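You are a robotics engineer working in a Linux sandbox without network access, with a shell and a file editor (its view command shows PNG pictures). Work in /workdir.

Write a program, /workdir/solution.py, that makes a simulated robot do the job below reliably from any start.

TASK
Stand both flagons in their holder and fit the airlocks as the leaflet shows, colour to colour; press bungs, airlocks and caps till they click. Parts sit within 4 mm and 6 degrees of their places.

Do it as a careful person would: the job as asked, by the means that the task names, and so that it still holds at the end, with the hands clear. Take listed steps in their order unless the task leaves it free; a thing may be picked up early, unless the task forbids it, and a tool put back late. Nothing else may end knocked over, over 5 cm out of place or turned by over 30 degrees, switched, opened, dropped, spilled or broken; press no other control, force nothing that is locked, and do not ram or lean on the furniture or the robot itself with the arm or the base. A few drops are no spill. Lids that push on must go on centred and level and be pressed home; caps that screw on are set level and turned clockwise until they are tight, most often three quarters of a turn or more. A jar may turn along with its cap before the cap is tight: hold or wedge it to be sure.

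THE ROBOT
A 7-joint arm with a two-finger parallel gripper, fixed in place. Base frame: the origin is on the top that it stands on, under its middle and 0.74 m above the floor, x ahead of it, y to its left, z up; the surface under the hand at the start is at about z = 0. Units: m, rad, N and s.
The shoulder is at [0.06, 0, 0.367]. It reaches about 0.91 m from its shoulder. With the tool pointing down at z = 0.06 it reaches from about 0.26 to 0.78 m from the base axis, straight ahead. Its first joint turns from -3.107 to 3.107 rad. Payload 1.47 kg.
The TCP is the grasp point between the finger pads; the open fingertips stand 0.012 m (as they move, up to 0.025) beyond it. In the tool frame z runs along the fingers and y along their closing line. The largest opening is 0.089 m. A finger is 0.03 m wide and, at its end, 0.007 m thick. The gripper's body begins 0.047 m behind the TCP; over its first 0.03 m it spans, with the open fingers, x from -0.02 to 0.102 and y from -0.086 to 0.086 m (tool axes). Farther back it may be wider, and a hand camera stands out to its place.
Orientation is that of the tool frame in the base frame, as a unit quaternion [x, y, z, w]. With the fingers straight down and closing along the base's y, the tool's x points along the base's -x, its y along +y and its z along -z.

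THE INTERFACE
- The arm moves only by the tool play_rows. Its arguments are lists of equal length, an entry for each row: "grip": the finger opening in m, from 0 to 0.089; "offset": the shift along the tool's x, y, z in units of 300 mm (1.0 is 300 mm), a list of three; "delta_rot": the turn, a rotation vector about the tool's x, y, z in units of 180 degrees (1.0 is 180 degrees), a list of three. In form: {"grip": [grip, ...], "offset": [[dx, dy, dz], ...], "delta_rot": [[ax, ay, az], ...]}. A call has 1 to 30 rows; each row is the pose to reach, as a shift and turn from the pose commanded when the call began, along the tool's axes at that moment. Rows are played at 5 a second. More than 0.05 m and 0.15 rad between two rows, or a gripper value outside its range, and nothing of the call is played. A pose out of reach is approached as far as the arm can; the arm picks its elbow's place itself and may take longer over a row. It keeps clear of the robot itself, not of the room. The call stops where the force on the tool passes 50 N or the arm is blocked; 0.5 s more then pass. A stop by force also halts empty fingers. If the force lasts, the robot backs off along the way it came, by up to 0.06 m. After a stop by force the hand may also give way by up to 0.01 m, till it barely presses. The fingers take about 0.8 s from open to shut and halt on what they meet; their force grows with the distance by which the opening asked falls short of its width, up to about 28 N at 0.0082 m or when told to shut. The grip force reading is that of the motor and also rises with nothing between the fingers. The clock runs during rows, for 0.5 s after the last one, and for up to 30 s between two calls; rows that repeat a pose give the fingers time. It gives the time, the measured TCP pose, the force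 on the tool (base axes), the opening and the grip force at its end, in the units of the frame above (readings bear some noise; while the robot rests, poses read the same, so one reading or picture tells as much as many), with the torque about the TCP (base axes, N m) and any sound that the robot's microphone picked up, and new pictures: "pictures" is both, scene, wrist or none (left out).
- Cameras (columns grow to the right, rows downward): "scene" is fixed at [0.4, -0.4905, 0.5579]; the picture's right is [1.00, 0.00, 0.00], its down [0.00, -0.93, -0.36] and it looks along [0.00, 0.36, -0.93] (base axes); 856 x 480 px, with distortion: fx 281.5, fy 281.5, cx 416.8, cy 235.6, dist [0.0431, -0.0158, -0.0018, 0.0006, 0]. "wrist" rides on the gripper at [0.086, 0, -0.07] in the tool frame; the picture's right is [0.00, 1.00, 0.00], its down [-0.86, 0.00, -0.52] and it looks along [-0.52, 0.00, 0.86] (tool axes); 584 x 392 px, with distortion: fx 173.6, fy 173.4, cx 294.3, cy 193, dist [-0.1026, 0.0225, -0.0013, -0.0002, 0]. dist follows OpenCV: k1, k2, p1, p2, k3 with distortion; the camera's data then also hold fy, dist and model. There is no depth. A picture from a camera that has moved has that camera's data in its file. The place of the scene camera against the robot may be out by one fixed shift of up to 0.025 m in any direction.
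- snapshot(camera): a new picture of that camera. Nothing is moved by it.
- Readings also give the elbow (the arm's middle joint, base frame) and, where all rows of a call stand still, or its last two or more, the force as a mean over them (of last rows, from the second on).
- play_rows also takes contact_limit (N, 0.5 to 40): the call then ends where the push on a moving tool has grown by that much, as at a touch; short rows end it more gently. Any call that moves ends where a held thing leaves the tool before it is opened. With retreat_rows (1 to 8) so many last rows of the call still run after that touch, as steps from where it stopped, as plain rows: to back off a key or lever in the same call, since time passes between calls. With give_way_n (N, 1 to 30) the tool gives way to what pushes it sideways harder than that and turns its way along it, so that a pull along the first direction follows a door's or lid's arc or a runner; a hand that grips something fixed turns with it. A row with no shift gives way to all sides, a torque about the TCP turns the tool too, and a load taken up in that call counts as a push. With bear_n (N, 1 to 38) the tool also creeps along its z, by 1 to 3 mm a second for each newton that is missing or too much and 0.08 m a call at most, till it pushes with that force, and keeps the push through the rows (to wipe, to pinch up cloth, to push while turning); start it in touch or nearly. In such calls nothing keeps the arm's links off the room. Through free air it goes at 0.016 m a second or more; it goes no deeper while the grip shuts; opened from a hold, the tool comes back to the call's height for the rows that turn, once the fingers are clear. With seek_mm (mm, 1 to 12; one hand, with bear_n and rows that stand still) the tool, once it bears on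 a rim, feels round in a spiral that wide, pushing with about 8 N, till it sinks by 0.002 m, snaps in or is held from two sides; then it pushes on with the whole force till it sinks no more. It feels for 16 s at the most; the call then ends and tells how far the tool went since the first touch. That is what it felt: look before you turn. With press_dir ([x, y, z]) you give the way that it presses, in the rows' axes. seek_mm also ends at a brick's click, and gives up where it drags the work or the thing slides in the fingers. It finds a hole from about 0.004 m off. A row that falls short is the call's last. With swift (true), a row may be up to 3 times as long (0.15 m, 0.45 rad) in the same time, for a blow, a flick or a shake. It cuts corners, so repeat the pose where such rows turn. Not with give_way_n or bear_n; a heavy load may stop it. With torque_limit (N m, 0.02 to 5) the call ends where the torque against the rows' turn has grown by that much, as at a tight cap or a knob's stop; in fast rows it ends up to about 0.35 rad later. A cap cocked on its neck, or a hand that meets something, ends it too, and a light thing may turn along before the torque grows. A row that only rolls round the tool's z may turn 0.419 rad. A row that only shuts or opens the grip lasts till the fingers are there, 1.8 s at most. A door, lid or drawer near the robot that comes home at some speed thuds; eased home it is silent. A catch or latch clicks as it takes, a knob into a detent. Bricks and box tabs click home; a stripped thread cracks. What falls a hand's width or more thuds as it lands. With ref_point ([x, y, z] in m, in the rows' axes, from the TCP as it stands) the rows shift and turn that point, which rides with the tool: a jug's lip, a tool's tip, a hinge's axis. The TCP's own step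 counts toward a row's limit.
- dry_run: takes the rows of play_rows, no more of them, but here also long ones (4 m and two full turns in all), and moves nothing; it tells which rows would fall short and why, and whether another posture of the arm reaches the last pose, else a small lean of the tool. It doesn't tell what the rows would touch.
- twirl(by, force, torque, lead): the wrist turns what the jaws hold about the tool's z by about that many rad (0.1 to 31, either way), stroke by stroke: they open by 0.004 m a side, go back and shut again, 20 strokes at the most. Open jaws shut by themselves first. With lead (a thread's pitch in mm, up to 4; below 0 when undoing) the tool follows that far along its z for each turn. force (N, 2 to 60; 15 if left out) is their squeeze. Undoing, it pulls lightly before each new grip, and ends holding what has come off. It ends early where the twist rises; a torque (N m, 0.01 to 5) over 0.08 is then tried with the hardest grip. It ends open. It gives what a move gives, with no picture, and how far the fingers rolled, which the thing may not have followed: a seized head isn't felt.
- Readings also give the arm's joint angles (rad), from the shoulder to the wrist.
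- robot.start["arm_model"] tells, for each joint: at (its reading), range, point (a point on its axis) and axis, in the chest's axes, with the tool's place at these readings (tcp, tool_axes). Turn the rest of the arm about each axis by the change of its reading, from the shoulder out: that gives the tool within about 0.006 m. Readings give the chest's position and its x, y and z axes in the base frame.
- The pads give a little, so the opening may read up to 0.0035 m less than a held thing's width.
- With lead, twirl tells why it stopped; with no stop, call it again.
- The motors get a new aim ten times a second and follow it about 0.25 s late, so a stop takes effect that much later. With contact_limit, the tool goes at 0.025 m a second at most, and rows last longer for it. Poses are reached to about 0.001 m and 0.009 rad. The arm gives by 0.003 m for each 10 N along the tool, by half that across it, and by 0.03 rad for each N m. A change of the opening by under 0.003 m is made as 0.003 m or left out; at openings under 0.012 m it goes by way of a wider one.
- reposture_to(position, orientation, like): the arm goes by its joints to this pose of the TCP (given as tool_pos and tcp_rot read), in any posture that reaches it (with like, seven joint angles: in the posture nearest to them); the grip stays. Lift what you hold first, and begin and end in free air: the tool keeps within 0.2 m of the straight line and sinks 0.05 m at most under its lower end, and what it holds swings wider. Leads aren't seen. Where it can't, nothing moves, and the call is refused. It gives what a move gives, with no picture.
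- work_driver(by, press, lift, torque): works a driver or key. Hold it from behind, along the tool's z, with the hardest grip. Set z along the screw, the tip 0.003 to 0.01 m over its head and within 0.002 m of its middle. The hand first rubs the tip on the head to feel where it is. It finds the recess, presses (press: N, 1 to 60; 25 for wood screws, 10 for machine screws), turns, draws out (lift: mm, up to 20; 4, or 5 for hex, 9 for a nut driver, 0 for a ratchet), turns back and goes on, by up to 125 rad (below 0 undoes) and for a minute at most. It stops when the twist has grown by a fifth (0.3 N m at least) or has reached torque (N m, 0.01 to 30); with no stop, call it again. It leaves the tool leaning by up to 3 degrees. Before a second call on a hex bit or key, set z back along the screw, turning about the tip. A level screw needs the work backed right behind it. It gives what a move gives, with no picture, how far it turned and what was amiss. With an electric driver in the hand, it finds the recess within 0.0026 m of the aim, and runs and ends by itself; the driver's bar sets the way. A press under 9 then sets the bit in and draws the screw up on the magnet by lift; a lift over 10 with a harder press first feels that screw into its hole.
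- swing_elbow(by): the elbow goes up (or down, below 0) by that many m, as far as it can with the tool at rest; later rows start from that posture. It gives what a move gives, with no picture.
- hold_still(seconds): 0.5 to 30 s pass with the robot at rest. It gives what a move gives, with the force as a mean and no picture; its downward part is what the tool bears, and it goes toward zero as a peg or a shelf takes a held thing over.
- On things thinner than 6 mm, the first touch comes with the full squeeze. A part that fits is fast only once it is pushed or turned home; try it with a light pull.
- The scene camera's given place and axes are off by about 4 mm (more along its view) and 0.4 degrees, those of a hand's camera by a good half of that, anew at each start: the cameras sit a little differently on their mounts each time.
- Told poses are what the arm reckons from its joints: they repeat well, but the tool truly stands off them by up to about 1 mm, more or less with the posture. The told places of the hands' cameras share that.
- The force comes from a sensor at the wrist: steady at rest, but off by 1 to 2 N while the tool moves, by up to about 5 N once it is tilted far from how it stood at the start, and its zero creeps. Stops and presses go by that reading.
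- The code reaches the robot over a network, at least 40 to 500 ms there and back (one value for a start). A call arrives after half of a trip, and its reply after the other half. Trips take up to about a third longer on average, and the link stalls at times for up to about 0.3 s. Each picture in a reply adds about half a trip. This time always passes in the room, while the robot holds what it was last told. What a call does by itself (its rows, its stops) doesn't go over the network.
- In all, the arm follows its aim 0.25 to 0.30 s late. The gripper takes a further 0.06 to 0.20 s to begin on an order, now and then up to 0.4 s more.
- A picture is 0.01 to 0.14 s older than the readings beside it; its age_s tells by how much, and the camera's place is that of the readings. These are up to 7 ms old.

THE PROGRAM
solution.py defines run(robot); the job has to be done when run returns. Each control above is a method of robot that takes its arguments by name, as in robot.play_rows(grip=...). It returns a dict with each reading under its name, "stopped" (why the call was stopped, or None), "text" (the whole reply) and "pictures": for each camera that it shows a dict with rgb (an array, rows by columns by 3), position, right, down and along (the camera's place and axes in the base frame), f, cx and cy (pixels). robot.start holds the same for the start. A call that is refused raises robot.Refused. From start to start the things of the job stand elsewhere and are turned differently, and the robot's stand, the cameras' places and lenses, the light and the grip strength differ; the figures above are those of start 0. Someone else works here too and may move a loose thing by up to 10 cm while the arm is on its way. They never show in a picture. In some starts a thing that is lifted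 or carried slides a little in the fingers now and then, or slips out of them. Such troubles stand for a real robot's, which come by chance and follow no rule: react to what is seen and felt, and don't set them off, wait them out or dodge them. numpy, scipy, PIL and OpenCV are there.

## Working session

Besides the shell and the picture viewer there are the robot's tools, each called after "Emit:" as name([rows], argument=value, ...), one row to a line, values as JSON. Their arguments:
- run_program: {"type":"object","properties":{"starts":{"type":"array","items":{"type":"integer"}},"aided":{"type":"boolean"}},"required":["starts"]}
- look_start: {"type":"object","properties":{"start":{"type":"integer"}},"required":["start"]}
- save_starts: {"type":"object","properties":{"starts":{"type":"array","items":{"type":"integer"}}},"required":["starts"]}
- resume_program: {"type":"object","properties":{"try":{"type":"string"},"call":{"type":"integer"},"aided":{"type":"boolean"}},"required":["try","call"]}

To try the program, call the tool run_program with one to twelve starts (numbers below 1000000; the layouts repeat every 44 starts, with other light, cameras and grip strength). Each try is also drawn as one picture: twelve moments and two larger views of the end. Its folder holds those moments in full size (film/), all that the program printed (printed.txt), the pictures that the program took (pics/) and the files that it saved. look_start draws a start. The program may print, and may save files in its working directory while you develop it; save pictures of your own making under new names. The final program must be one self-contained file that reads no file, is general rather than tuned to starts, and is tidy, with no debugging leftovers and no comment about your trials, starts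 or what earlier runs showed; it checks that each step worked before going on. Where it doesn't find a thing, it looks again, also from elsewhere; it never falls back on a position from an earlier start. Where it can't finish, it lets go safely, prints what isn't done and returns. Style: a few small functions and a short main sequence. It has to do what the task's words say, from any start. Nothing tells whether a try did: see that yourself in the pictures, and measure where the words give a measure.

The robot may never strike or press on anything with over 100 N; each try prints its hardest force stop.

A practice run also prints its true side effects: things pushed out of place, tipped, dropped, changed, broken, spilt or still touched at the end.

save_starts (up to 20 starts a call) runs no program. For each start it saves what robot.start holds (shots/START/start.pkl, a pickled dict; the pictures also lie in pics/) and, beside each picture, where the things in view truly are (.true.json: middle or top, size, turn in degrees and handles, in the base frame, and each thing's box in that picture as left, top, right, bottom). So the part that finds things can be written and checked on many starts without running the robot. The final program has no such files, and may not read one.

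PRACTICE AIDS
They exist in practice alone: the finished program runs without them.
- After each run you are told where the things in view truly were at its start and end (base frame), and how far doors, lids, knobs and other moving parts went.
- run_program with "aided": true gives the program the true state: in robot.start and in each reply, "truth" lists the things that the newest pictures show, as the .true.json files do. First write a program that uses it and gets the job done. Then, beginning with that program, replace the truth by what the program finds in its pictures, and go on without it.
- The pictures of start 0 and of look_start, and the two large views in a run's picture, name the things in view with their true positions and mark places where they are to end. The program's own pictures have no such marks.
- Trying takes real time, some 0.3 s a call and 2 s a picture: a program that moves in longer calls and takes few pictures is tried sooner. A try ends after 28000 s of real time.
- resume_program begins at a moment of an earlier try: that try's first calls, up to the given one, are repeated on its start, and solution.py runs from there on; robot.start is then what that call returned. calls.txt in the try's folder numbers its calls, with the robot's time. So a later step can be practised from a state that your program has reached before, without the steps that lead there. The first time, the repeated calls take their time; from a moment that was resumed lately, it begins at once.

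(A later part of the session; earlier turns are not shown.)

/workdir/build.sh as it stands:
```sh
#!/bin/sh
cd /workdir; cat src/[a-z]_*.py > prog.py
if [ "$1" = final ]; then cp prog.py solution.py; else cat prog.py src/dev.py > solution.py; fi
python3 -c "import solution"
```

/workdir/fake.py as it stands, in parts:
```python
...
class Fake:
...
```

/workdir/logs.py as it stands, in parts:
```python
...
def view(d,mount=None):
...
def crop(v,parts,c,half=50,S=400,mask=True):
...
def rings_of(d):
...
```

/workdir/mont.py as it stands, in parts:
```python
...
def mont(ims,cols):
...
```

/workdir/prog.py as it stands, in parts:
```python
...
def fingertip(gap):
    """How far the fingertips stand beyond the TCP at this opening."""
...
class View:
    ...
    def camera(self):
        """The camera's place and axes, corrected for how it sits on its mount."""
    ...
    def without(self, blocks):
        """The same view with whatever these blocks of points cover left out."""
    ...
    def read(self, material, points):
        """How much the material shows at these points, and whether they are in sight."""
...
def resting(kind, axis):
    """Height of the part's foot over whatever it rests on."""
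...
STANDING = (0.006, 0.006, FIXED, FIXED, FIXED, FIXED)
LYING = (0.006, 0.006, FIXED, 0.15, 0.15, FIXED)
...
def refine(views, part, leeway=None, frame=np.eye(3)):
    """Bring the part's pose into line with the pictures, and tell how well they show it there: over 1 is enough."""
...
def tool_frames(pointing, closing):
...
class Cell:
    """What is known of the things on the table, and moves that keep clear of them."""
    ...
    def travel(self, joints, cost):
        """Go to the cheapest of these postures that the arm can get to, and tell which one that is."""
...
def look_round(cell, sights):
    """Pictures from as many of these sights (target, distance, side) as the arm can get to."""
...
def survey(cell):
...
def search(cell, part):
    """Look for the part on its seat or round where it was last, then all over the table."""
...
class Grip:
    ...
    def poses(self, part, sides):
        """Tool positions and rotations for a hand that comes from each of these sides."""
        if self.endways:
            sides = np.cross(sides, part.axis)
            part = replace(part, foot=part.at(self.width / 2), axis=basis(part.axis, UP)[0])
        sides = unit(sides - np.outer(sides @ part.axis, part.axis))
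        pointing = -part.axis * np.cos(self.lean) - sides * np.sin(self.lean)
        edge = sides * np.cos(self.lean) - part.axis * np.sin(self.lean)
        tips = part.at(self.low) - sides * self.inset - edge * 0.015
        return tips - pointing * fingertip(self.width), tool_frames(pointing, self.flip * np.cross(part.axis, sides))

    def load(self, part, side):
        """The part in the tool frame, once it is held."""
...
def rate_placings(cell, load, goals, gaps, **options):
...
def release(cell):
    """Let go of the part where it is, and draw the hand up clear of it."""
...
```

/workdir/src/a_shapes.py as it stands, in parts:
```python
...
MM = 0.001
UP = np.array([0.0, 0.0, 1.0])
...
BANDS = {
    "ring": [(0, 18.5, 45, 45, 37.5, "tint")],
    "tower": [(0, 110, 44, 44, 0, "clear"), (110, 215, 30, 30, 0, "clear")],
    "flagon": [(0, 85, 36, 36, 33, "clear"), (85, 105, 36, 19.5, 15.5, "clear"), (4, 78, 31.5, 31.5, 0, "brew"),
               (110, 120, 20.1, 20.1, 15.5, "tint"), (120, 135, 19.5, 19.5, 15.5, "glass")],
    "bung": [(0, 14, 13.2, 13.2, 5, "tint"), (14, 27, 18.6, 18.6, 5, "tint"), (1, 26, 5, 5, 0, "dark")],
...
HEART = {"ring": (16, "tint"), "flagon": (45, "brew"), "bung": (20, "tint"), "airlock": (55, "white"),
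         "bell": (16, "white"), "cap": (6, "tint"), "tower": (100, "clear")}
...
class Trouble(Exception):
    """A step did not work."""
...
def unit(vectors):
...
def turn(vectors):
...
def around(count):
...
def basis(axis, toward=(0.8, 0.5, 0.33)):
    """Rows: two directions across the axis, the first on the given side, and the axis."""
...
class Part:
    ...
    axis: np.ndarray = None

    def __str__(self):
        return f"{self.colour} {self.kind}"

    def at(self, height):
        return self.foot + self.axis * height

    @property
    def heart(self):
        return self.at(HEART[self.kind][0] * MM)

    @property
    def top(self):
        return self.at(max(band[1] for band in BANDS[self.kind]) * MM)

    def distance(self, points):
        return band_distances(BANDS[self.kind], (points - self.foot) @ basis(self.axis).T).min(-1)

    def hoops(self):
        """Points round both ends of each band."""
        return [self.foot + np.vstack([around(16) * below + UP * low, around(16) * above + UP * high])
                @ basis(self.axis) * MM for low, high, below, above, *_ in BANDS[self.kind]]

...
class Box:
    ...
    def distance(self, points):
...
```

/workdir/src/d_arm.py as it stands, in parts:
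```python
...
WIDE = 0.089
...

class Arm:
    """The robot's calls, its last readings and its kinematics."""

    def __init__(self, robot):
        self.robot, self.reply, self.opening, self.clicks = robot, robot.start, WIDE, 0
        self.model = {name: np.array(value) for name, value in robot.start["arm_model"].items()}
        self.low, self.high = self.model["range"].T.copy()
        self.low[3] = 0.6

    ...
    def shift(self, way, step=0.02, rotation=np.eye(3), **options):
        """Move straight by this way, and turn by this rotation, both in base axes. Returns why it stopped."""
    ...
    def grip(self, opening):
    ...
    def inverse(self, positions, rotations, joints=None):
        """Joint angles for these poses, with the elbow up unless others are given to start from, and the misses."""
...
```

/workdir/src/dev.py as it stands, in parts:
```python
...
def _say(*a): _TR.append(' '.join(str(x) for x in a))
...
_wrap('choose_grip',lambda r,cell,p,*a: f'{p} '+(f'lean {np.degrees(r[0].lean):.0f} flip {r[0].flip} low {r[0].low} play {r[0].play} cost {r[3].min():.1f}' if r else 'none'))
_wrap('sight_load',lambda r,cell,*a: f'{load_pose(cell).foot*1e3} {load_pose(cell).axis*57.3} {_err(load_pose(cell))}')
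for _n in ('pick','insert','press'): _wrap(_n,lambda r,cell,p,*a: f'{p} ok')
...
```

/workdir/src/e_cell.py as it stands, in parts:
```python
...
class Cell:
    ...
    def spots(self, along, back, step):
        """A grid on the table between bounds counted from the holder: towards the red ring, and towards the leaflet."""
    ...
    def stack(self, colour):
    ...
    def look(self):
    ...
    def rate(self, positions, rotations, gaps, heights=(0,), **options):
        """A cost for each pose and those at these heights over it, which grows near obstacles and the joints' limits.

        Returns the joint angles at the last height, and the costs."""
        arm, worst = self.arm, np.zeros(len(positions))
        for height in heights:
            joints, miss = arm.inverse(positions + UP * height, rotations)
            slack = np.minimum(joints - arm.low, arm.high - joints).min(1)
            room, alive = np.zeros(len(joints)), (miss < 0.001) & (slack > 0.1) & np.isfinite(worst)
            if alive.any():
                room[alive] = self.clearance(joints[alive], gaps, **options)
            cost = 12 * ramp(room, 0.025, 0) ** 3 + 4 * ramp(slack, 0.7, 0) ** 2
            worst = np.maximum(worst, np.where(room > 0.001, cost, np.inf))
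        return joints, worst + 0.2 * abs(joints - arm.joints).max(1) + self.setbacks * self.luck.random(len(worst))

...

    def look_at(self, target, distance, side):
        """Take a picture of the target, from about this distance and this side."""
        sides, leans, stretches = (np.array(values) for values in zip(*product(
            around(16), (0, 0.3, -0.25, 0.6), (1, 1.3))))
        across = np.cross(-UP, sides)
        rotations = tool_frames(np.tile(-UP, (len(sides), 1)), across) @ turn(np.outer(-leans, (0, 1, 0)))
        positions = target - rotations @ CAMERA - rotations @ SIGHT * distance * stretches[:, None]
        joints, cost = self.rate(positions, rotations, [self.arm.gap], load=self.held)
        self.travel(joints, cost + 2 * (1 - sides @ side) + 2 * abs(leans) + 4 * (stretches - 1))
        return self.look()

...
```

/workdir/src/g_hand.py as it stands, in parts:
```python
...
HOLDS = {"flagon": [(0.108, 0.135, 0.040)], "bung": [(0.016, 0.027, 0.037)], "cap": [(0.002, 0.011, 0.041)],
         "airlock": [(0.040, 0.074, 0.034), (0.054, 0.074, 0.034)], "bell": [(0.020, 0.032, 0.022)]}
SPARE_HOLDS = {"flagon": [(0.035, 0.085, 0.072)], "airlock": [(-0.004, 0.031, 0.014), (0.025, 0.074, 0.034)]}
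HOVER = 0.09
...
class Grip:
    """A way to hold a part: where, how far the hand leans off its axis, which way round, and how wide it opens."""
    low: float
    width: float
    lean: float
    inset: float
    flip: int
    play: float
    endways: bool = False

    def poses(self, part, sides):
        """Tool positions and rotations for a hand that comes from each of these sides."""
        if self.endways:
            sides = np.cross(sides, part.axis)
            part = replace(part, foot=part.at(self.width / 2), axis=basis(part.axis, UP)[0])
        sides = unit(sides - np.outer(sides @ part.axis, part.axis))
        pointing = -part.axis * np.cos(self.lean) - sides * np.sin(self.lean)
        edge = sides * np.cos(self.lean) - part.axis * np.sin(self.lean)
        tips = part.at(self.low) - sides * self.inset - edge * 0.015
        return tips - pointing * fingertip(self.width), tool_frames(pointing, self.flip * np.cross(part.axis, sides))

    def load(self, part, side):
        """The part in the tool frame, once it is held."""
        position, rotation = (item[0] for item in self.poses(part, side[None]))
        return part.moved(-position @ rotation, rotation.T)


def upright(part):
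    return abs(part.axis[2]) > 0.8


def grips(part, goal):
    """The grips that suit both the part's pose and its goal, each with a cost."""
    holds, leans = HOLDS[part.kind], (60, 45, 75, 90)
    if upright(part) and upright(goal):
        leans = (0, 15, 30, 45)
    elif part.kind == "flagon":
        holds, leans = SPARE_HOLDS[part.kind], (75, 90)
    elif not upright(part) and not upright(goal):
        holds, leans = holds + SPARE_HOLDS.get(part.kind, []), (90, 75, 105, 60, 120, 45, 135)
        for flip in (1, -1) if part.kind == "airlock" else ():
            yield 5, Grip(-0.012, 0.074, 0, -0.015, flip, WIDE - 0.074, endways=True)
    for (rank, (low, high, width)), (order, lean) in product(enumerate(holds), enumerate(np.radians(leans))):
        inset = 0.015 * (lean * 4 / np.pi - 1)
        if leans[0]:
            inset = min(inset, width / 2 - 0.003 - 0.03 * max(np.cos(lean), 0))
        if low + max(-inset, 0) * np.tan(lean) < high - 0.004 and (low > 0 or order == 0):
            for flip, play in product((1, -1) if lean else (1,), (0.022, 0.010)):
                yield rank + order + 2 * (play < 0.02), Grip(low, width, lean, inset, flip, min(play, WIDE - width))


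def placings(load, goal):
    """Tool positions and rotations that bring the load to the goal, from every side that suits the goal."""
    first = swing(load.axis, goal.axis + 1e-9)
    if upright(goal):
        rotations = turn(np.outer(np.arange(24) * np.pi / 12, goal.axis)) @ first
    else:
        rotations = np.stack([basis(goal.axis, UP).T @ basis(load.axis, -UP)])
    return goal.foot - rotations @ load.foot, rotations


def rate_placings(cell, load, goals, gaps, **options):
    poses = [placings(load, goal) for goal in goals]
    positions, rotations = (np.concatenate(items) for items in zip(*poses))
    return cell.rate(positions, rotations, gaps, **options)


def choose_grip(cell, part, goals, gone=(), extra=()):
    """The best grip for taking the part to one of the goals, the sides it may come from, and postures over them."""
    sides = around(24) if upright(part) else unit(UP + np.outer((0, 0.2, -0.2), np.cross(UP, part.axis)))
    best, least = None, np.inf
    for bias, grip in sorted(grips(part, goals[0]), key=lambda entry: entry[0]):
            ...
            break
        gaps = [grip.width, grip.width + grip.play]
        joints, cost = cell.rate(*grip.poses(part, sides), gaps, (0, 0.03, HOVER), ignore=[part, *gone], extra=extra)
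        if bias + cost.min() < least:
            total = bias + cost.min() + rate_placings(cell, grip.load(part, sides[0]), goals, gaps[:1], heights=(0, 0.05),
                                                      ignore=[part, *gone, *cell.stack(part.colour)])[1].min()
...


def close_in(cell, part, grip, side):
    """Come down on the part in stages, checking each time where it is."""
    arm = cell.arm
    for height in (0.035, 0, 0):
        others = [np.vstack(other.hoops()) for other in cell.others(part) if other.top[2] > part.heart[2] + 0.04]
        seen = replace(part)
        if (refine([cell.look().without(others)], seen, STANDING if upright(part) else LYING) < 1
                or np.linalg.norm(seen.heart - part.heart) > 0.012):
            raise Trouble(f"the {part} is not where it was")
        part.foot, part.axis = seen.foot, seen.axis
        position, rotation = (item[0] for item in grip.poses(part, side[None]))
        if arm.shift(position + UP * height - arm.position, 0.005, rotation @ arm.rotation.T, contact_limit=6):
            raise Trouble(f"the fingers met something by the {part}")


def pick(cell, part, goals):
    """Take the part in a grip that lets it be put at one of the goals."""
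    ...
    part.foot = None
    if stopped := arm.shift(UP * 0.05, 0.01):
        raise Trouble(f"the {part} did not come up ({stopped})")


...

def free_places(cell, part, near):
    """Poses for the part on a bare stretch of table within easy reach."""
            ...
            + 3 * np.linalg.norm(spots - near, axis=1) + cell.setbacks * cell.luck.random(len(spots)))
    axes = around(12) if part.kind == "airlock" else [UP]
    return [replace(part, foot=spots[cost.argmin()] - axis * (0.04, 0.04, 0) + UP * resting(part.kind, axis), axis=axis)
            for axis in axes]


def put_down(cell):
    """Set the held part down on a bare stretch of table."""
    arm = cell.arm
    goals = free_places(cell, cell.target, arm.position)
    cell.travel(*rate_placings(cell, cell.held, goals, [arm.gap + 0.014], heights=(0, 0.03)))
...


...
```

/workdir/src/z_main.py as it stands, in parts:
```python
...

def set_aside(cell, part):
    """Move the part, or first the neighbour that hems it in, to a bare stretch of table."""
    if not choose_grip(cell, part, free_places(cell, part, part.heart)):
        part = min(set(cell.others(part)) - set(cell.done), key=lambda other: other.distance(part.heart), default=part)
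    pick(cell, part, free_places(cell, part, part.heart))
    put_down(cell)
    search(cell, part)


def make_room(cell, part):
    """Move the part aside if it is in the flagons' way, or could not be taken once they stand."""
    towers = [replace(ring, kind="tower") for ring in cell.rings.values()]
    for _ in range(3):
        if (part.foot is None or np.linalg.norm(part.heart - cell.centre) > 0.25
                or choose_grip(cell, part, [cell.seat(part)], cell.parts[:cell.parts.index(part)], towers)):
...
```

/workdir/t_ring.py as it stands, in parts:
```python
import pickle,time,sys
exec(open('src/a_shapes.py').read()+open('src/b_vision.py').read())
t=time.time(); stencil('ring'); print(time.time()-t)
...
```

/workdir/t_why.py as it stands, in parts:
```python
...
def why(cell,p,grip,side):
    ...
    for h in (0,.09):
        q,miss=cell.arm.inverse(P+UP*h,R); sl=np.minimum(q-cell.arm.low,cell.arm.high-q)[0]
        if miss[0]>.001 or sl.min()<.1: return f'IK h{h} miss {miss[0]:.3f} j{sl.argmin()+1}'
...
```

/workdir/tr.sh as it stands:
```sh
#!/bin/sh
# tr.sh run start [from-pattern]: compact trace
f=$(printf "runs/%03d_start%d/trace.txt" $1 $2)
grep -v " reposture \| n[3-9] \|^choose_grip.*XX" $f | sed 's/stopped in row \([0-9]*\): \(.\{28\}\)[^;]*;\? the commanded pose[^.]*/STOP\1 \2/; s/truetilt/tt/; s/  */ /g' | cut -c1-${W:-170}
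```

```bash
cd /workdir
python3 - <<'E'
import re
def sub(f,a,b):
    s=open(f).read(); assert s.count(a)==1,(f,a,s.count(a)); open(f,'w').write(s.replace(a,b))
g='src/g_hand.py'
sub(g,'''SPARE_HOLDS = {"flagon": [(0.035, 0.085, 0.072)], "airlock": [(-0.004, 0.031, 0.014), (0.025, 0.074, 0.034)]}''',
'''SPARE_HOLDS = {"flagon": [(0.035, 0.085, 0.072)], "bung": [], "cap": [], "bell": [(0.006, 0.026, 0.022)],
               "airlock": [(-0.004, 0.031, 0.014), (0.025, 0.074, 0.034)]}''')
sub(g,'''    endways: bool = False

    def poses(self, part, sides):
        """Tool positions and rotations for a hand that comes from each of these sides."""
        if self.endways:
''','''    manner: str = "from the top"

    def poses(self, part, sides):
        """Tool positions and rotations for a hand that comes from each of these sides."""
        if self.manner == "from the foot":
            part = part.reversed()
        elif self.manner == "by both ends":
''')
s=open(g).read()
a=s.index('def upright(part)'); b=s.index('def placings(')
s=s[:a]+'''def grips(part, goal):
    """The grips that suit both the part's pose and its goal, each with a cost."""
    holds = HOLDS[part.kind] + SPARE_HOLDS[part.kind] * goal.lies
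    if part.stands:
        leans = (45, 60, 75, 90) if goal.lies else (0, 15, 30, 45)
    elif not part.lies:
        leans = (135, 120) * goal.lies
    elif goal.lies:
        leans = (90, 75, 105, 60, 120, 45, 135)
        for flip in (1, -1) if part.kind == "airlock" else ():
            yield 5, Grip(-0.012, part.length, 0, -0.015, flip, WIDE - part.length, "by both ends")
    elif part.kind == "flagon":
        holds, leans = SPARE_HOLDS[part.kind], (75, 90)
    else:
        leans = (60, 45, 75, 90)
    for (rank, (low, high, width)), (order, lean) in product(enumerate(holds), enumerate(np.radians(leans))):
        if low < 0 and not (part.lies and order == 0):
            continue
        manner = "from the foot" if lean > 1.6 else "from the top"
        if lean > 1.6:
            low, high, lean = max(part.length - high, 0.002), part.length - low, np.pi - lean
        inset = 0.015 * (lean * 4 / np.pi - 1)
        if part.lies or goal.lies:
            inset = min(inset, width / 2 - 0.003 - 0.03 * np.cos(lean))
        if low + max(-inset, 0) * np.tan(lean) < high - 0.003:
            for flip, play in product((1, -1) if lean else (1,), (0.022, 0.010)):
                yield rank + order + 2 * (play < 0.02), Grip(low, width, lean, inset, flip, min(play, WIDE - width), manner)


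def away(rotations):
    """The steepest way up that keeps a thing between the fingers."""
    closing = rotations[..., 1]
    return unit(UP - closing * closing[..., 2:])


'''+s[b:]
s=s.replace('''    if upright(goal):
        rotations = turn(np.outer(np.arange(24) * np.pi / 12, goal.axis)) @ first
    else:
        rotations = np.stack([basis(goal.axis, UP).T @ basis(load.axis, -UP)])
''','''    if goal.lies:
        rotations = np.stack([basis(goal.axis, UP).T @ basis(load.axis, -UP)])
    else:
        rotations = turn(np.outer(np.arange(24) * np.pi / 12, goal.axis)) @ first
''')
s=s.replace('''    sides = around(24) if upright(part) else unit(UP + np.outer((0, 0.2, -0.2), np.cross(UP, part.axis)))
''','''    rolls = np.array([0, 0.2, -0.2, 0.4, -0.4, 0.6, -0.6])
    sides = unit(UP + np.outer(rolls, np.cross(UP, part.axis))) if part.lies else around(24)
''')
s=s.replace('''(0, 0.03, HOVER), ignore=[part, *gone], extra=extra)
''','''(0, 0.03, HOVER), ignore=[part, *gone], extra=extra)
        cost += 5 * abs(rolls) if part.lies else 0
''')
a=s.index('def close_in('); b=s.index('def pick(')
s=s[:a]+'''def close_in(cell, part, grip, side):
    """Come down on the part in stages, checking each time where it is."""
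    arm = cell.arm
    for height in (0.035, 0):
        others = [np.vstack(other.hoops()) for other in cell.others(part) if other.top[2] > part.heart[2] + 0.04]
        seen = replace(part)
        score = refine([cell.look().without(others)], seen, LYING if part.lies else STANDING)
        if np.linalg.norm(seen.heart - part.heart) > (0.012 if score > 1 else 0.003 if score > 0.35 else -1):
            raise Trouble(f"the {part} is not where it was")
        part.foot, part.axis = seen.foot, seen.axis
        position, rotation = (item[0] for item in grip.poses(part, side[None]))
        if arm.shift(position + away(rotation) * height - arm.position, 0.005, rotation @ arm.rotation.T, contact_limit=6):
            raise Trouble(f"the fingers met something by the {part}")


'''+s[b:]
s=s.replace("arm.shift(UP * 0.05, 0.01):\n        raise","arm.shift(away(arm.rotation) * 0.05, 0.01):\n        raise")
s=s.replace('def free_places(cell, part, near):','def free_places(cell, part, near, standing):')
s=s.replace('''    axes = around(12) if part.kind == "airlock" else [UP]
    return [replace(part, foot=spots[cost.argmin()] - axis * (0.04, 0.04, 0) + UP * resting(part.kind, axis), axis=axis)
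            for axis in axes]''','''    return [replace(part, foot=spots[cost.argmin()] - axis * (1, 1, 0) * part.length / 2 + UP * resting(part.kind, axis),
                    axis=axis) for axis in ([UP] if standing and part.kind != "airlock" else around(12))]''')
s=s.replace('free_places(cell, cell.target, arm.position)','free_places(cell, cell.target, arm.position, cell.held.axis[2] < -0.6)')
a=s.index('def away('); b=s.index('def placings(')
AW=s[a:b]; s=s[:a]+s[b:]
open(g,'w').write(s)
sub('src/d_arm.py','class Arm:',AW+'class Arm:')
sub('src/e_cell.py','arm.inverse(positions + UP * height, rotations)','arm.inverse(positions + away(rotations) * height, rotations)')
sub('src/e_cell.py','''    def look_at(self, target, distance, side):
        """Take a picture of the target, from about this distance and this side."""''','''    def look_at(self, target, distance, side, lean=0.0):
        """Take a picture of the target, from about this distance and this side, and with about this lean of the hand."""''')
sub('src/e_cell.py','2 * abs(leans) +','(2 + 8 * lean) * abs(leans - lean) +')
sub('src/a_shapes.py','''    @property
    def heart(self):
        return self.at(HEART[self.kind][0] * MM)

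    @property
    def top(self):
        return self.at(max(band[1] for band in BANDS[self.kind]) * MM)
''','''    length = property(lambda self: max(band[1] for band in BANDS[self.kind]) * MM)
    heart = property(lambda self: self.at(HEART[self.kind][0] * MM))
    top = property(lambda self: self.at(self.length))
    stands = property(lambda self: bool(self.axis[2] > 0.8))
    lies = property(lambda self: bool(abs(self.axis[2]) <= 0.8))

    def reversed(self):
        return replace(self, foot=self.top, axis=-self.axis)
''')
z='src/z_main.py'
s=open(z).read(); a=s.index('def set_aside('); b=s.index('def make_room(')
s=s[:a]+'''def set_aside(cell, part):
    """Move the part, or first a neighbour that hems it in, to a bare stretch of table."""
    near = sorted((other for other in cell.others(part) if other not in cell.done and other.distance(part.heart) < 0.12),
                  key=lambda other: other.distance(part.heart))
    places = {mover: free_places(cell, mover, mover.heart, mover.stands) for mover in [part, *near]}
    for count, mover in enumerate(places):
        if choose_grip(cell, part, places[part], near[:count]) and choose_grip(cell, mover, places[mover]):
            pick(cell, mover, places[mover])
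            put_down(cell)
            return search(cell, mover)
    raise Trouble(f"there is no room to take the {part}")


'''+s[b:]
open(z,'w').write(s)
E
grep -n "upright" src/*.py; ./build.sh; cat > t3.py <<'E'
from logs import *
from fake import Fake
from t_why import why
cell=pickle.load(open('v/cell3.pkl','rb')); cell.arm=Arm(Fake(3))
p=cell.parts[4]; G=free_places(cell,p,p.heart,False)
c=choose_grip(cell,p,G); print(c and (c[0],c[3]))
E
timeout 300 python3 t3.py
```

```text
None
```

```bash
cd /workdir && sed -i 's/P+UP\*h,R/P+away(R)*h,R/' t_why.py && cat > t3.py <<'E'
from logs import *
from fake import Fake
from t_why import why
cell=pickle.load(open('v/cell3.pkl','rb')); cell.arm=Arm(Fake(3))
p=cell.parts[4]; G=free_places(cell,p,p.heart,False)
for b,g in grips(p,G[0]):
  if g.low<0 and g.play<.016:
    for r in (-.8,-.6,-.4,-.2,.2,.4,.6,.8):
        print(g.manner,g.flip,r,why(cell,p,g,unit(UP+r*np.cross(UP,p.axis))))
E
timeout 300 python3 t3.py
```

```text
by both ends 1 -0.8 IK h0 miss 0.049 j4
by both ends 1 -0.6 IK h0 miss 0.049 j4
by both ends 1 -0.4 IK h0 miss 0.049 j4
by both ends 1 -0.2 IK h0 miss 0.049 j4
by both ends 1 0.2 IK h0 miss 0.049 j4
by both ends 1 0.4 IK h0 miss 0.049 j4
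by both ends 1 0.6 IK h0 miss 0.049 j4
by both ends 1 0.8 IK h0 miss 0.049 j4
by both ends -1 -0.8 IK h0 miss 0.049 j4
by both ends -1 -0.6 IK h0 miss 0.049 j4
by both ends -1 -0.4 IK h0 miss 0.049 j4
by both ends -1 -0.2 IK h0 miss 0.049 j4
by both ends -1 0.2 IK h0 miss 0.049 j4
by both ends -1 0.4 IK h0 miss 0.049 j4
by both ends -1 0.6 IK h0 miss 0.049 j4
by both ends -1 0.8 IK h0 miss 0.049 j4
from the top 1 -0.8 IK h0 miss 0.000 j4
from the top 1 -0.6 IK h0 miss 0.000 j4
from the top 1 -0.4 IK h0 miss 0.267 j2
from the top 1 -0.2 IK h0 miss 0.250 j2
from the top 1 0.2 IK h0.09 miss 0.091 j4
from the top 1 0.4 IK h0.09 miss 0.000 j4
from the top 1 0.6 table/col 4, stand0 -9, red bell 0
from the top 1 0.8 stand0 -1, red bell 3
from the top -1 -0.8 IK h0 miss 0.000 j4
from the top -1 -0.6 IK h0 miss 0.000 j4
from the top -1 -0.4 IK h0 miss 0.267 j2
from the top -1 -0.2 IK h0 miss 0.250 j2
from the top -1 0.2 IK h0.09 miss 0.091 j4
from the top -1 0.4 IK h0.09 miss 0.000 j4
from the top -1 0.6 table/col 4, stand0 -9, red bell 0
from the top -1 0.8 stand0 -1, red bell 3
```

```bash
cd /workdir && cat > ed.py <<'E'
def sub(f,a,b):
    f='src/'+[x for x in __import__('os').listdir('src') if x.startswith(f+'_') or x==f+'.py'][0]
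    s=open(f).read(); assert s.count(a)==1,(f,a,s.count(a)); open(f,'w').write(s.replace(a,b))
def between(f,a,b,new):
    f='src/'+[x for x in __import__('os').listdir('src') if x.startswith(f+'_') or x==f+'.py'][0]
    s=open(f).read(); i=s.index(a); j=s.index(b,i) if b else len(s); open(f,'w').write(s[:i]+new+s[j:])
E
python3 - <<'E'
from ed import *
between('g','        if self.manner == "from the foot":','        pointing = -part.axis','''        sides = unit(sides - np.outer(sides @ part.axis, part.axis))
        if self.manner == "by both ends":
            return (part.at(self.low) + sides * (fingertip(self.width) - self.inset),
                    tool_frames(-sides, np.tile(self.flip * part.axis, (len(sides), 1))))
        if self.manner == "from the foot":
            part = part.reversed()
''')
sub('g','Grip(-0.012, part.length, 0, -0.015, flip,','Grip(part.length / 2, part.length, 0, 0.007, flip,')
sub('g','[0, 0.2, -0.2, 0.4, -0.4, 0.6, -0.6]','[0, 0.2, -0.2, 0.4, -0.4, 0.6, -0.6, 0.85, -0.85]')
E
./build.sh; sed -i 's/(-.8,-.6,-.4,-.2,.2,.4,.6,.8)/(.4,.6,.85)/; s/if g.low<0 and/if (g.low<0 or g.width>.07) and/' t3.py; timeout 300 python3 t3.py
```

```text
by both ends 1 0.4 IK h0.09 miss 0.000 j4
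by both ends 1 0.6 ok
by both ends 1 0.85 table/col 1, ringred 1, red bell -2
by both ends -1 0.4 IK h0.09 miss 0.000 j4
by both ends -1 0.6 IK h0 miss 0.000 j7
by both ends -1 0.85 IK h0 miss 0.000 j7
from the top 1 0.4 IK h0.09 miss 0.000 j4
from the top 1 0.6 table/col 4, stand0 -9, red bell 0
from the top 1 0.85 stand0 1, red bell 3
from the top -1 0.4 IK h0.09 miss 0.000 j4
from the top -1 0.6 table/col 4, stand0 -9, red bell 0
from the top -1 0.85 stand0 1, red bell 3
```

```bash
cd /workdir && cat > build.sh <<'E'
#!/bin/sh
cd /workdir; cat src/[a-z]_*.py > prog.py
if [ "$1" = final ]; then cp prog.py solution.py; elif [ -n "$1" ]; then cat prog.py src/$1.py src/dev.py > solution.py; else cat prog.py src/dev.py > solution.py; fi
python3 -c "import solution"
E
cat > src/exp1.py <<'E'


def _ends(cell,part):
    h=part.heart
    sides=[part.axis*(1,1,0),-part.axis*(1,1,0)] if part.lies else list(around(2))
    for s in sides:
        with suppress(Trouble): cell.look_at(h,.14,unit(s),.6)
    with suppress(Trouble): cell.look_at(h,.14,unit(np.cross(UP,sides[0])))
def _true(cell,part):
    X=[x for x in _S['truth'] if x['name'].split()[-1]==part.kind and (part.kind=='bell' or (x['name'][0]=='r')==(part.colour=='red'))]
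    _say('TRUE',part,part.foot is not None and (part.at(part.length/2)*1e3,part.axis),X)
def _move(cell,part,standing,flip=False):
    G=free_places(cell,part,part.heart,standing)
    if flip: G=[replace(g.reversed(),foot=g.foot+UP*part.length) for g in G]
    pick(cell,part,G if not flip else [replace(G[0],axis=UP)]) if not flip else None
    put(cell,G)
def put(cell,G):
    cell.travel(*rate_placings(cell,cell.held,G,[cell.arm.gap+.014],heights=(0,.03)))
    cell.arm.shift(-UP*.04,.002,contact_limit=3); release(cell)
def run(robot):
    cell=Cell(robot); survey(cell)
    for part in (cell.parts[6],cell.parts[8],cell.parts[2]):
        try:
            _ends(cell,part)
            _move(cell,part,False); _ends(cell,part); _true(cell,part)
            # stand it on its head: pretend the ends are swapped
            H=dict(HOLDS); r=part.reversed(); part.foot,part.axis=r.foot,r.axis
            HOLDS[part.kind]={'bell':[(.008,.032,.022)],'cap':HOLDS['cap'],'bung':[(.002,.013,.037)]}[part.kind]
            G=free_places(cell,part,part.heart,True); c=choose_grip(cell,part,G); grip,sides,joints,cost=c; cell.target=part
            cell.arm.grip(grip.width+grip.play); side=sides[cell.travel(joints,cost)]
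            r=part.reversed(); refine([cell.look()],r,LYING); r=r.reversed(); part.foot,part.axis=r.foot,r.axis
            P,R=(x[0] for x in grip.poses(part,side[None])); cell.arm.shift(P+UP*.03-cell.arm.position,.005,R@cell.arm.rotation.T); cell.arm.shift(-UP*.03,.005,contact_limit=6)
            cell.arm.grip(0); cell.held=grip.load(part,side); part.foot=None; cell.arm.shift(UP*.05,.01); put(cell,G); HOLDS.update(H)
            r=part.reversed(); part.foot,part.axis=r.foot,r.axis
            _ends(cell,part); _true(cell,part)
            _move(cell,part,False); _ends(cell,part); _true(cell,part)
        except (Trouble,TypeError) as t:
            _say('FAILED',part,t); cell.held=None; cell.arm.shift(UP*.05); cell.arm.grip(WIDE)
    for part,h in ((cell.parts[3],.05),(cell.parts[9],.2),(cell.parts[7],.2),(cell.parts[1],.12)):
        try:
            G=free_places(cell,part,part.heart,True); pick(cell,part,G)
            cell.travel(*rate_placings(cell,cell.held,G,[.06],heights=(0,h))); cell.arm.shift(UP*0,rotation=turn([.3,0,0])); cell.arm.grip(WIDE); cell.held=None
            look_round(cell,[(G[0].heart,.3,s) for s in around(3)]); _say('DROPPED from',G[0].foot*1e3); _true(cell,part)
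        except (Trouble,TypeError) as t:
            _say('FAILED',part,t); cell.held=None; cell.arm.shift(UP*.05); cell.arm.grip(WIDE)
E
./build.sh exp1
```

```text
(no output)
```

Emit:
run_program(starts=[1], aided=true)

```text
start 1: the program ran to its end; ended at 393 s after 230 calls; force stops 0; side effects: none; picture: runs/024_start1/film.png
truly, at the start (base frame, m): flower brew flagon middle [0.326, 0.065, 0.068], turned -130.0 degrees; airlock bell middle [0.65, -0.234, 0.016], turned -179.0 degrees; root brew flagon middle [0.563, -0.448, 0.068], turned 35.0 degrees; airlock bell middle [0.467, -0.086, 0.016], turned 64.0 degrees; yellow bung middle [0.62, -0.165, 0.014], turned -82.0 degrees; yellow airlock middle [0.515, -0.363, 0.017], turned -179.0 degrees; yellow airlock cap middle [0.508, -0.157, 0.006], turned 74.0 degrees; red bung middle [0.543, -0.044, 0.014], turned -126.0 degrees; red airlock middle [0.419, -0.458, 0.017], turned 25.0 degrees; red airlock cap middle [0.262, -0.244, 0.006], turned -139.0 degrees
truly, at the end (base frame, m): flower brew flagon middle [0.326, 0.065, 0.068], turned -130.0 degrees; airlock bell middle [0.466, 0.039, 0.011], turned -90.0 degrees; root brew flagon middle [0.511, 0.075, 0.036], turned 17.0 degrees; airlock bell middle [0.548, -0.056, 0.011], turned 0.0 degrees; yellow bung middle [0.311, 0.199, 0.018], turned 90.0 degrees; yellow airlock middle [0.515, -0.363, 0.017], turned -179.0 degrees; yellow airlock cap middle [0.51, -0.157, 0.006], turned 75.0 degrees; red bung middle [1.036, -0.715, 0.018], turned -63.0 degrees; red airlock middle [0.419, -0.458, 0.017], turned 25.0 degrees; red airlock cap middle [0.479, -0.153, 0.012], turned -147.0 degrees; airlock block middle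 [0.349, -0.302, 0.017], turned 135.0 degrees
```

```bash
cd /workdir; W=330 ./tr.sh 24 1 | grep -v "shift\|stay\|choose" | sed "s/'size[^]]*], //g; s/'name': //g; s/'foot_top_z[^]]*]//g" | awk '/^LOOK/{printf "L%s ", $2; next} {print}'
```

```text
L0 L1 L2 L3 L4 L5 L6 L7 L8 L9 L10 L11 L12 refine yellow bell n1 2.9 foot [ 650.6 -232.6 0. ] tilt 0.0 err [0.6 1.4 0. ] tt 0
L13 refine yellow bell n1 1.7 foot [ 650.3 -232.3 0. ] tilt 0.0 err [0.3 1.7 0. ] tt 0
pick yellow bell ok
L14 L15 L16 TRUE yellow bell (array([465.6, 41.1, 12.7]), array([ 1., -0., -0.])) [{'airlock bell', 'centre': [0.466, 0.039, 0.011], 'yaw': -90.0, 'tilt': 90, }, {'airlock bell', 'centre': [0.467, -0.086, 0.016], 'yaw': 64.0, 'tilt': 0
FAILED yellow bell cannot unpack non-iterable NoneType object
L17 L18 L19 !! pick there is no room to take the yellow cap
FAILED yellow cap there is no room to take the yellow cap
L20 L21 L22 L23 refine yellow bung n1 3.3 foot [ 620.8 -163.6 0. ] tilt 0.0 err [ 0.8 1.4 -0.5] tt 0
L24 refine yellow bung n1 3.5 foot [ 621. -163.8 0. ] tilt 0.0 err [ 1. 1.2 -0.5] tt 0
pick yellow bung ok
L25 L26 L27 TRUE yellow bung (array([310.4, 196.1, 20.5]), array([ 1., -0., -0.])) [{'yellow bung', 'centre': [0.311, 0.199, 0.018], 'yaw': 90.0, 'tilt': 90, }]
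FAILED yellow bung cannot unpack non-iterable NoneType object
L28 refine red bung n1 3.6 foot [542. -43.6 -0. ] tilt 0.0 err [-1. 0.4 -0.5] tt 0
L29 refine red bung n1 2.2 foot [541.7 -43.4 -0. ] tilt 0.0 err [-1.3 0.6 -0.5] tt 0
pick red bung ok
L30 L31 L32 DROPPED from [564.5 -58.2 0. ]
TRUE red bung False [{'red bung', 'centre': [0.584, -0.048, 0.017], 'yaw': -61.0, 'tilt': 65, }]
L33 refine red cap n1 2.3 foot [ 261.9 -243.7 0. ] tilt 0.0 err [-0.1 0.3 -0.5] tt 0
L34 refine red cap n1 2.8 foot [ 261.6 -243.8 0. ] tilt 0.0 err [-0.4 0.2 -0.5] tt 0
pick red cap ok
L35 L36 L37 DROPPED from [564.5 -58.2 0. ]
TRUE red cap False [{'red airlock cap', 'centre': [0.479, -0.153, 0.012], 'yaw': -147.0, 'tilt': 158, }]
L38 refine red bell n1 1.1 foot [468. -85.3 -0. ] tilt 0.0 err [ 1. 0.7 -0. ] tt 0
L39 refine red bell n1 0.9 foot [468.2 -85.3 -0. ] tilt 0.0 err [ 1.2 0.7 -0. ] tt 0
pick red bell ok
L40 L41 L42 DROPPED from [550.3 -44. 0. ]
TRUE red bell False [{'airlock bell', 'centre': [0.466, 0.039, 0.011], 'yaw': -90.0, 'tilt': 90, }, {'airlock bell', 'centre': [0.551, -0.056, 0.011], 'yaw': 0.0, 'tilt': 90, }]
L43 refine red flagon n1 1.0 foot [ 563.8 -446.8 0. ] tilt 0.0 err [ 0.8 1.2 -0.5] tt 0
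L44 refine red flagon n1 1.1 foot [ 564.1 -446. -0. ] tilt 0.0 err [ 1. 2. -0.5] tt 0
pick red flagon ok
L45 L46 L47 DROPPED from [550.3 -44. 0. ]
TRUE red flagon False [{'root brew flagon', 'centre': [0.511, 0.075, 0.036], 'yaw': 17.0, 'tilt': 90, }]
real 374 cpu 46
```

View /workdir/runs/024_start1/film.png

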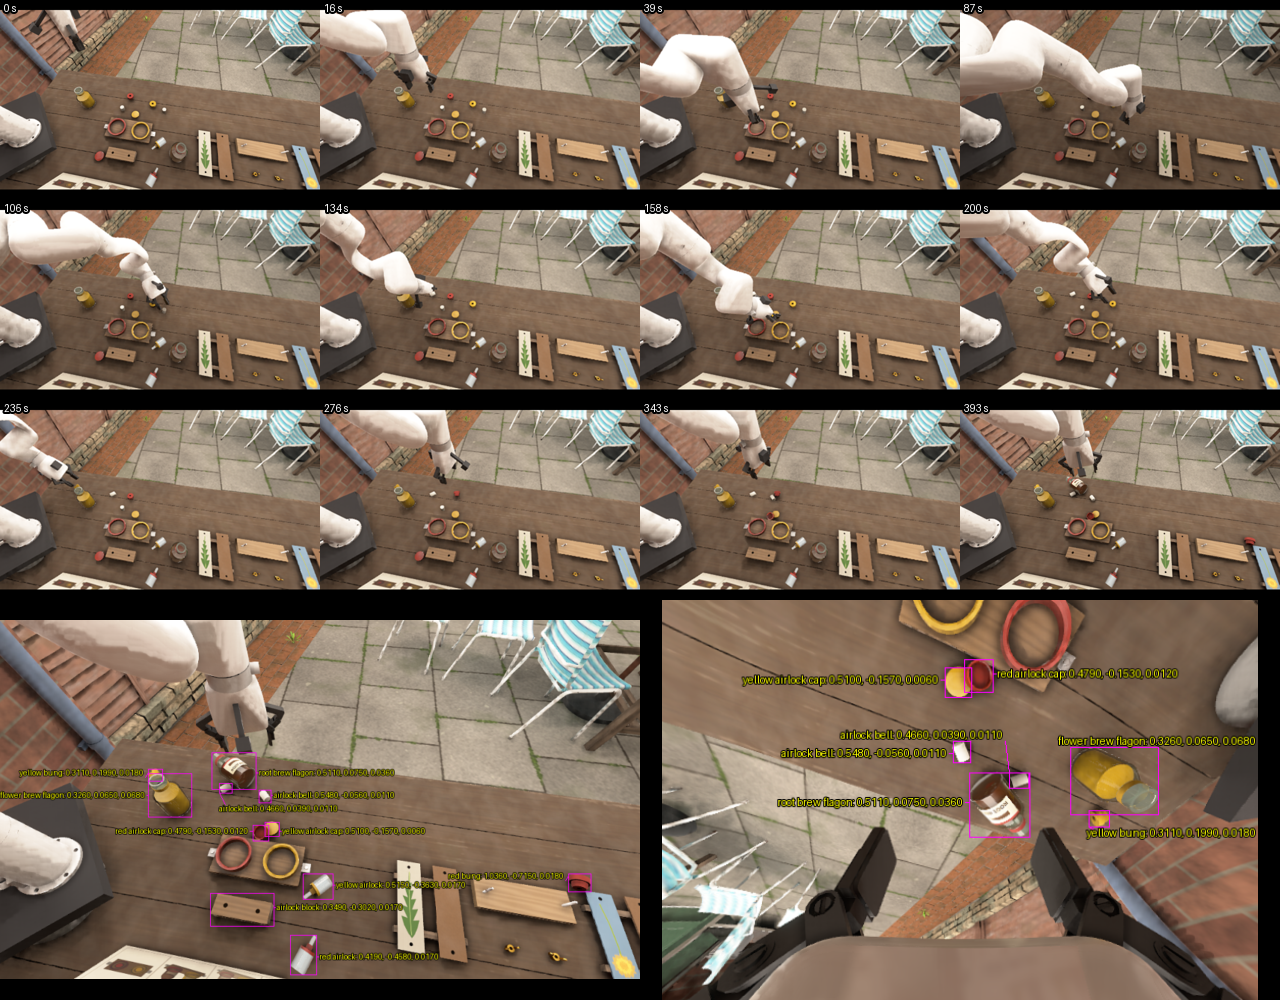

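```bash
cd /workdir && python3 - <<'E'
from logs import *
L=load(24,1); ims=[]
for i,c in ((9,(.65,-.234,.016)),(10,(.65,-.234,.016)),(11,(.65,-.234,.016)),(14,(.466,.039,.011)),(15,(.466,.039,.011)),(16,(.466,.039,.011)),(17,(.508,-.157,.006)),(25,(.311,.199,.018)),(26,(.311,.199,.018)),(30,(.584,-.048,.017)),(35,(.479,-.153,.012)),(45,(.511,.075,.036))):
    d=L[i]; v=view(d); im=crop(v,[],np.array(c),40 if i<45 else 70,300); r=unit(v.camera()[0]-c); cv2.putText(im,f"{i} el{np.degrees(np.arcsin(r[2])):.0f} az{np.degrees(np.arctan2(r[1],r[0])):.0f}",(5,20),0,.6,(255,0,255),2); ims.append(im)
cv2.imwrite('v/a.jpg',mont(ims,4),[cv2.IMWRITE_JPEG_QUALITY,90])
E
```

```text
(no output)
```

View /workdir/v/a.jpg

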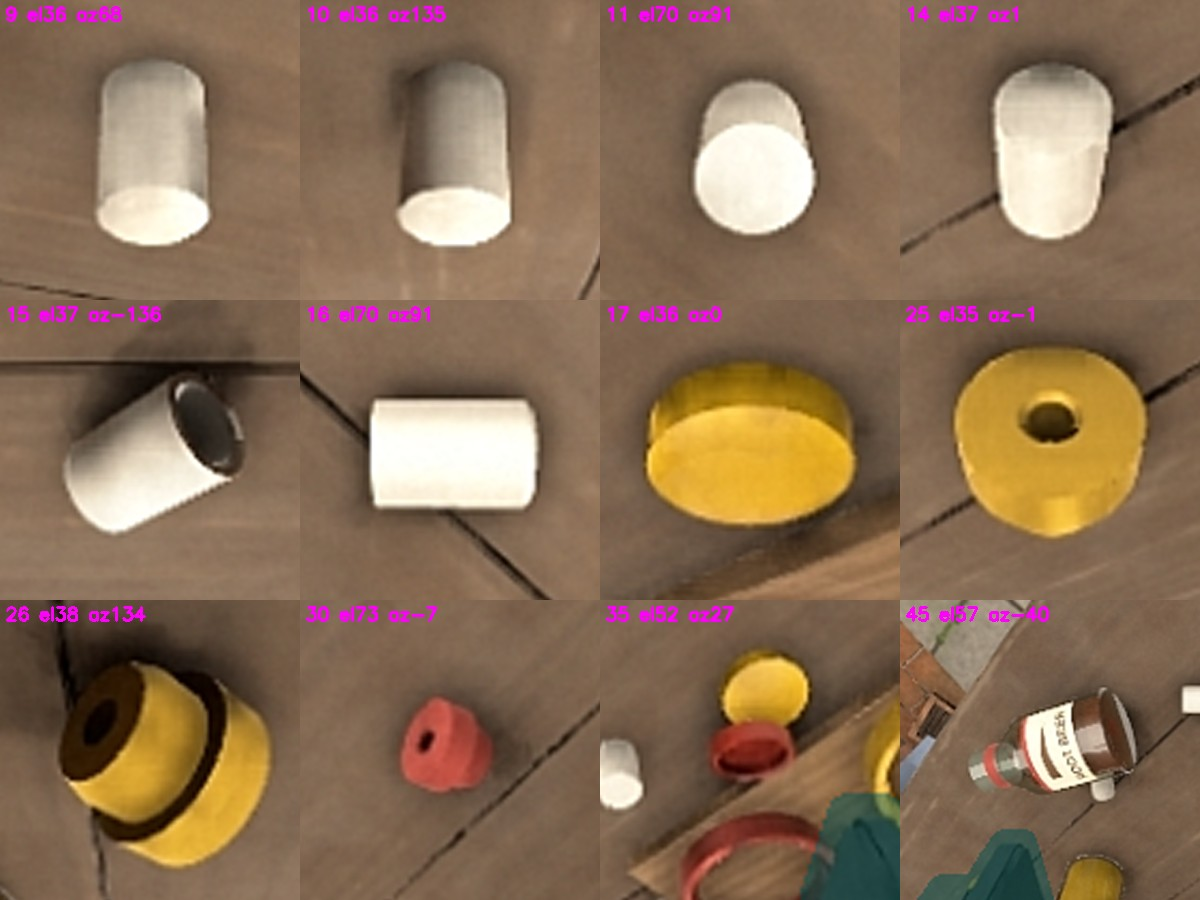

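```bash
cd /workdir
grep -n "^LOOK\|^align" runs/023_start1/trace.txt | awk -F: '{print $2}' | awk '/^LOOK/{l=$2" "$3} /^align/{print l, $2,$3,$4}' | tail -32 | tr '\n' ';'; python3 - <<'E'
from logs import *
L=load(23,1); ims=[]
for i,d in enumerate(L):
    if len(d['done'])>=5 and d['tag'][0] in ('inspect','sight_load','look_at') and len(ims)<18 and len(d['done'])<9:
        v=view(d); R=rings_of(d); r=min(R,key=lambda r:np.linalg.norm((r.foot-d['p'])[:2])); c=r.foot*(1,1,0)+UP*.21
        im=crop(v,[],c,55,260); cv2.putText(im,f"{i} {d['tag'][0]} {len(d['done'])}",(5,20),0,.6,(255,0,255),2); ims.append(im)
cv2.imwrite('v/a.jpg',mont(ims,6),[cv2.IMWRITE_JPEG_QUALITY,90])
t=L[-1]['truth']; print([(x['name'],x['centre'],x['tilt']) for x in t if 'bell' in x['name'] or x['name'].endswith('airlock')])
E
```

```text
39 sight_load yellow airlock 0.40;39 sight_load yellow airlock 0.40;39 sight_load yellow airlock 0.39;40 inspect yellow airlock 0.64;41 inspect yellow airlock 0.69;51 sight_load red airlock 0.34;51 sight_load red airlock 0.34;51 sight_load red airlock 0.34;52 inspect red airlock 0.47;53 inspect red airlock 0.53;57 sight_load yellow bell 0.39;57 sight_load yellow bell 0.36;57 sight_load yellow bell 0.08;58 inspect yellow bell 0.32;61 look_at yellow bell 0.57;61 look_at yellow bell 0.56;61 look_at yellow bell 0.43;62 inspect yellow bell 0.35;66 sight_load red bell 0.40;66 sight_load red bell 0.09;66 sight_load red bell 0.12;67 inspect red bell 0.35;71 sight_load yellow cap 0.71;71 sight_load yellow cap 0.67;71 sight_load yellow cap 0.06;72 inspect yellow cap 0.90;73 inspect yellow cap 0.91;77 sight_load red cap 0.73;77 sight_load red cap 0.70;77 sight_load red cap 0.05;78 inspect red cap 0.94;79 inspect red cap 0.98;[('airlock bell', [0.481, -0.259, 0.196], 5), ('airlock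 bell', [0.394, -0.174, 0.196], 2), ('yellow airlock', [0.481, -0.257, 0.177], 0), ('red airlock', [0.393, -0.171, 0.177], 0)]
```

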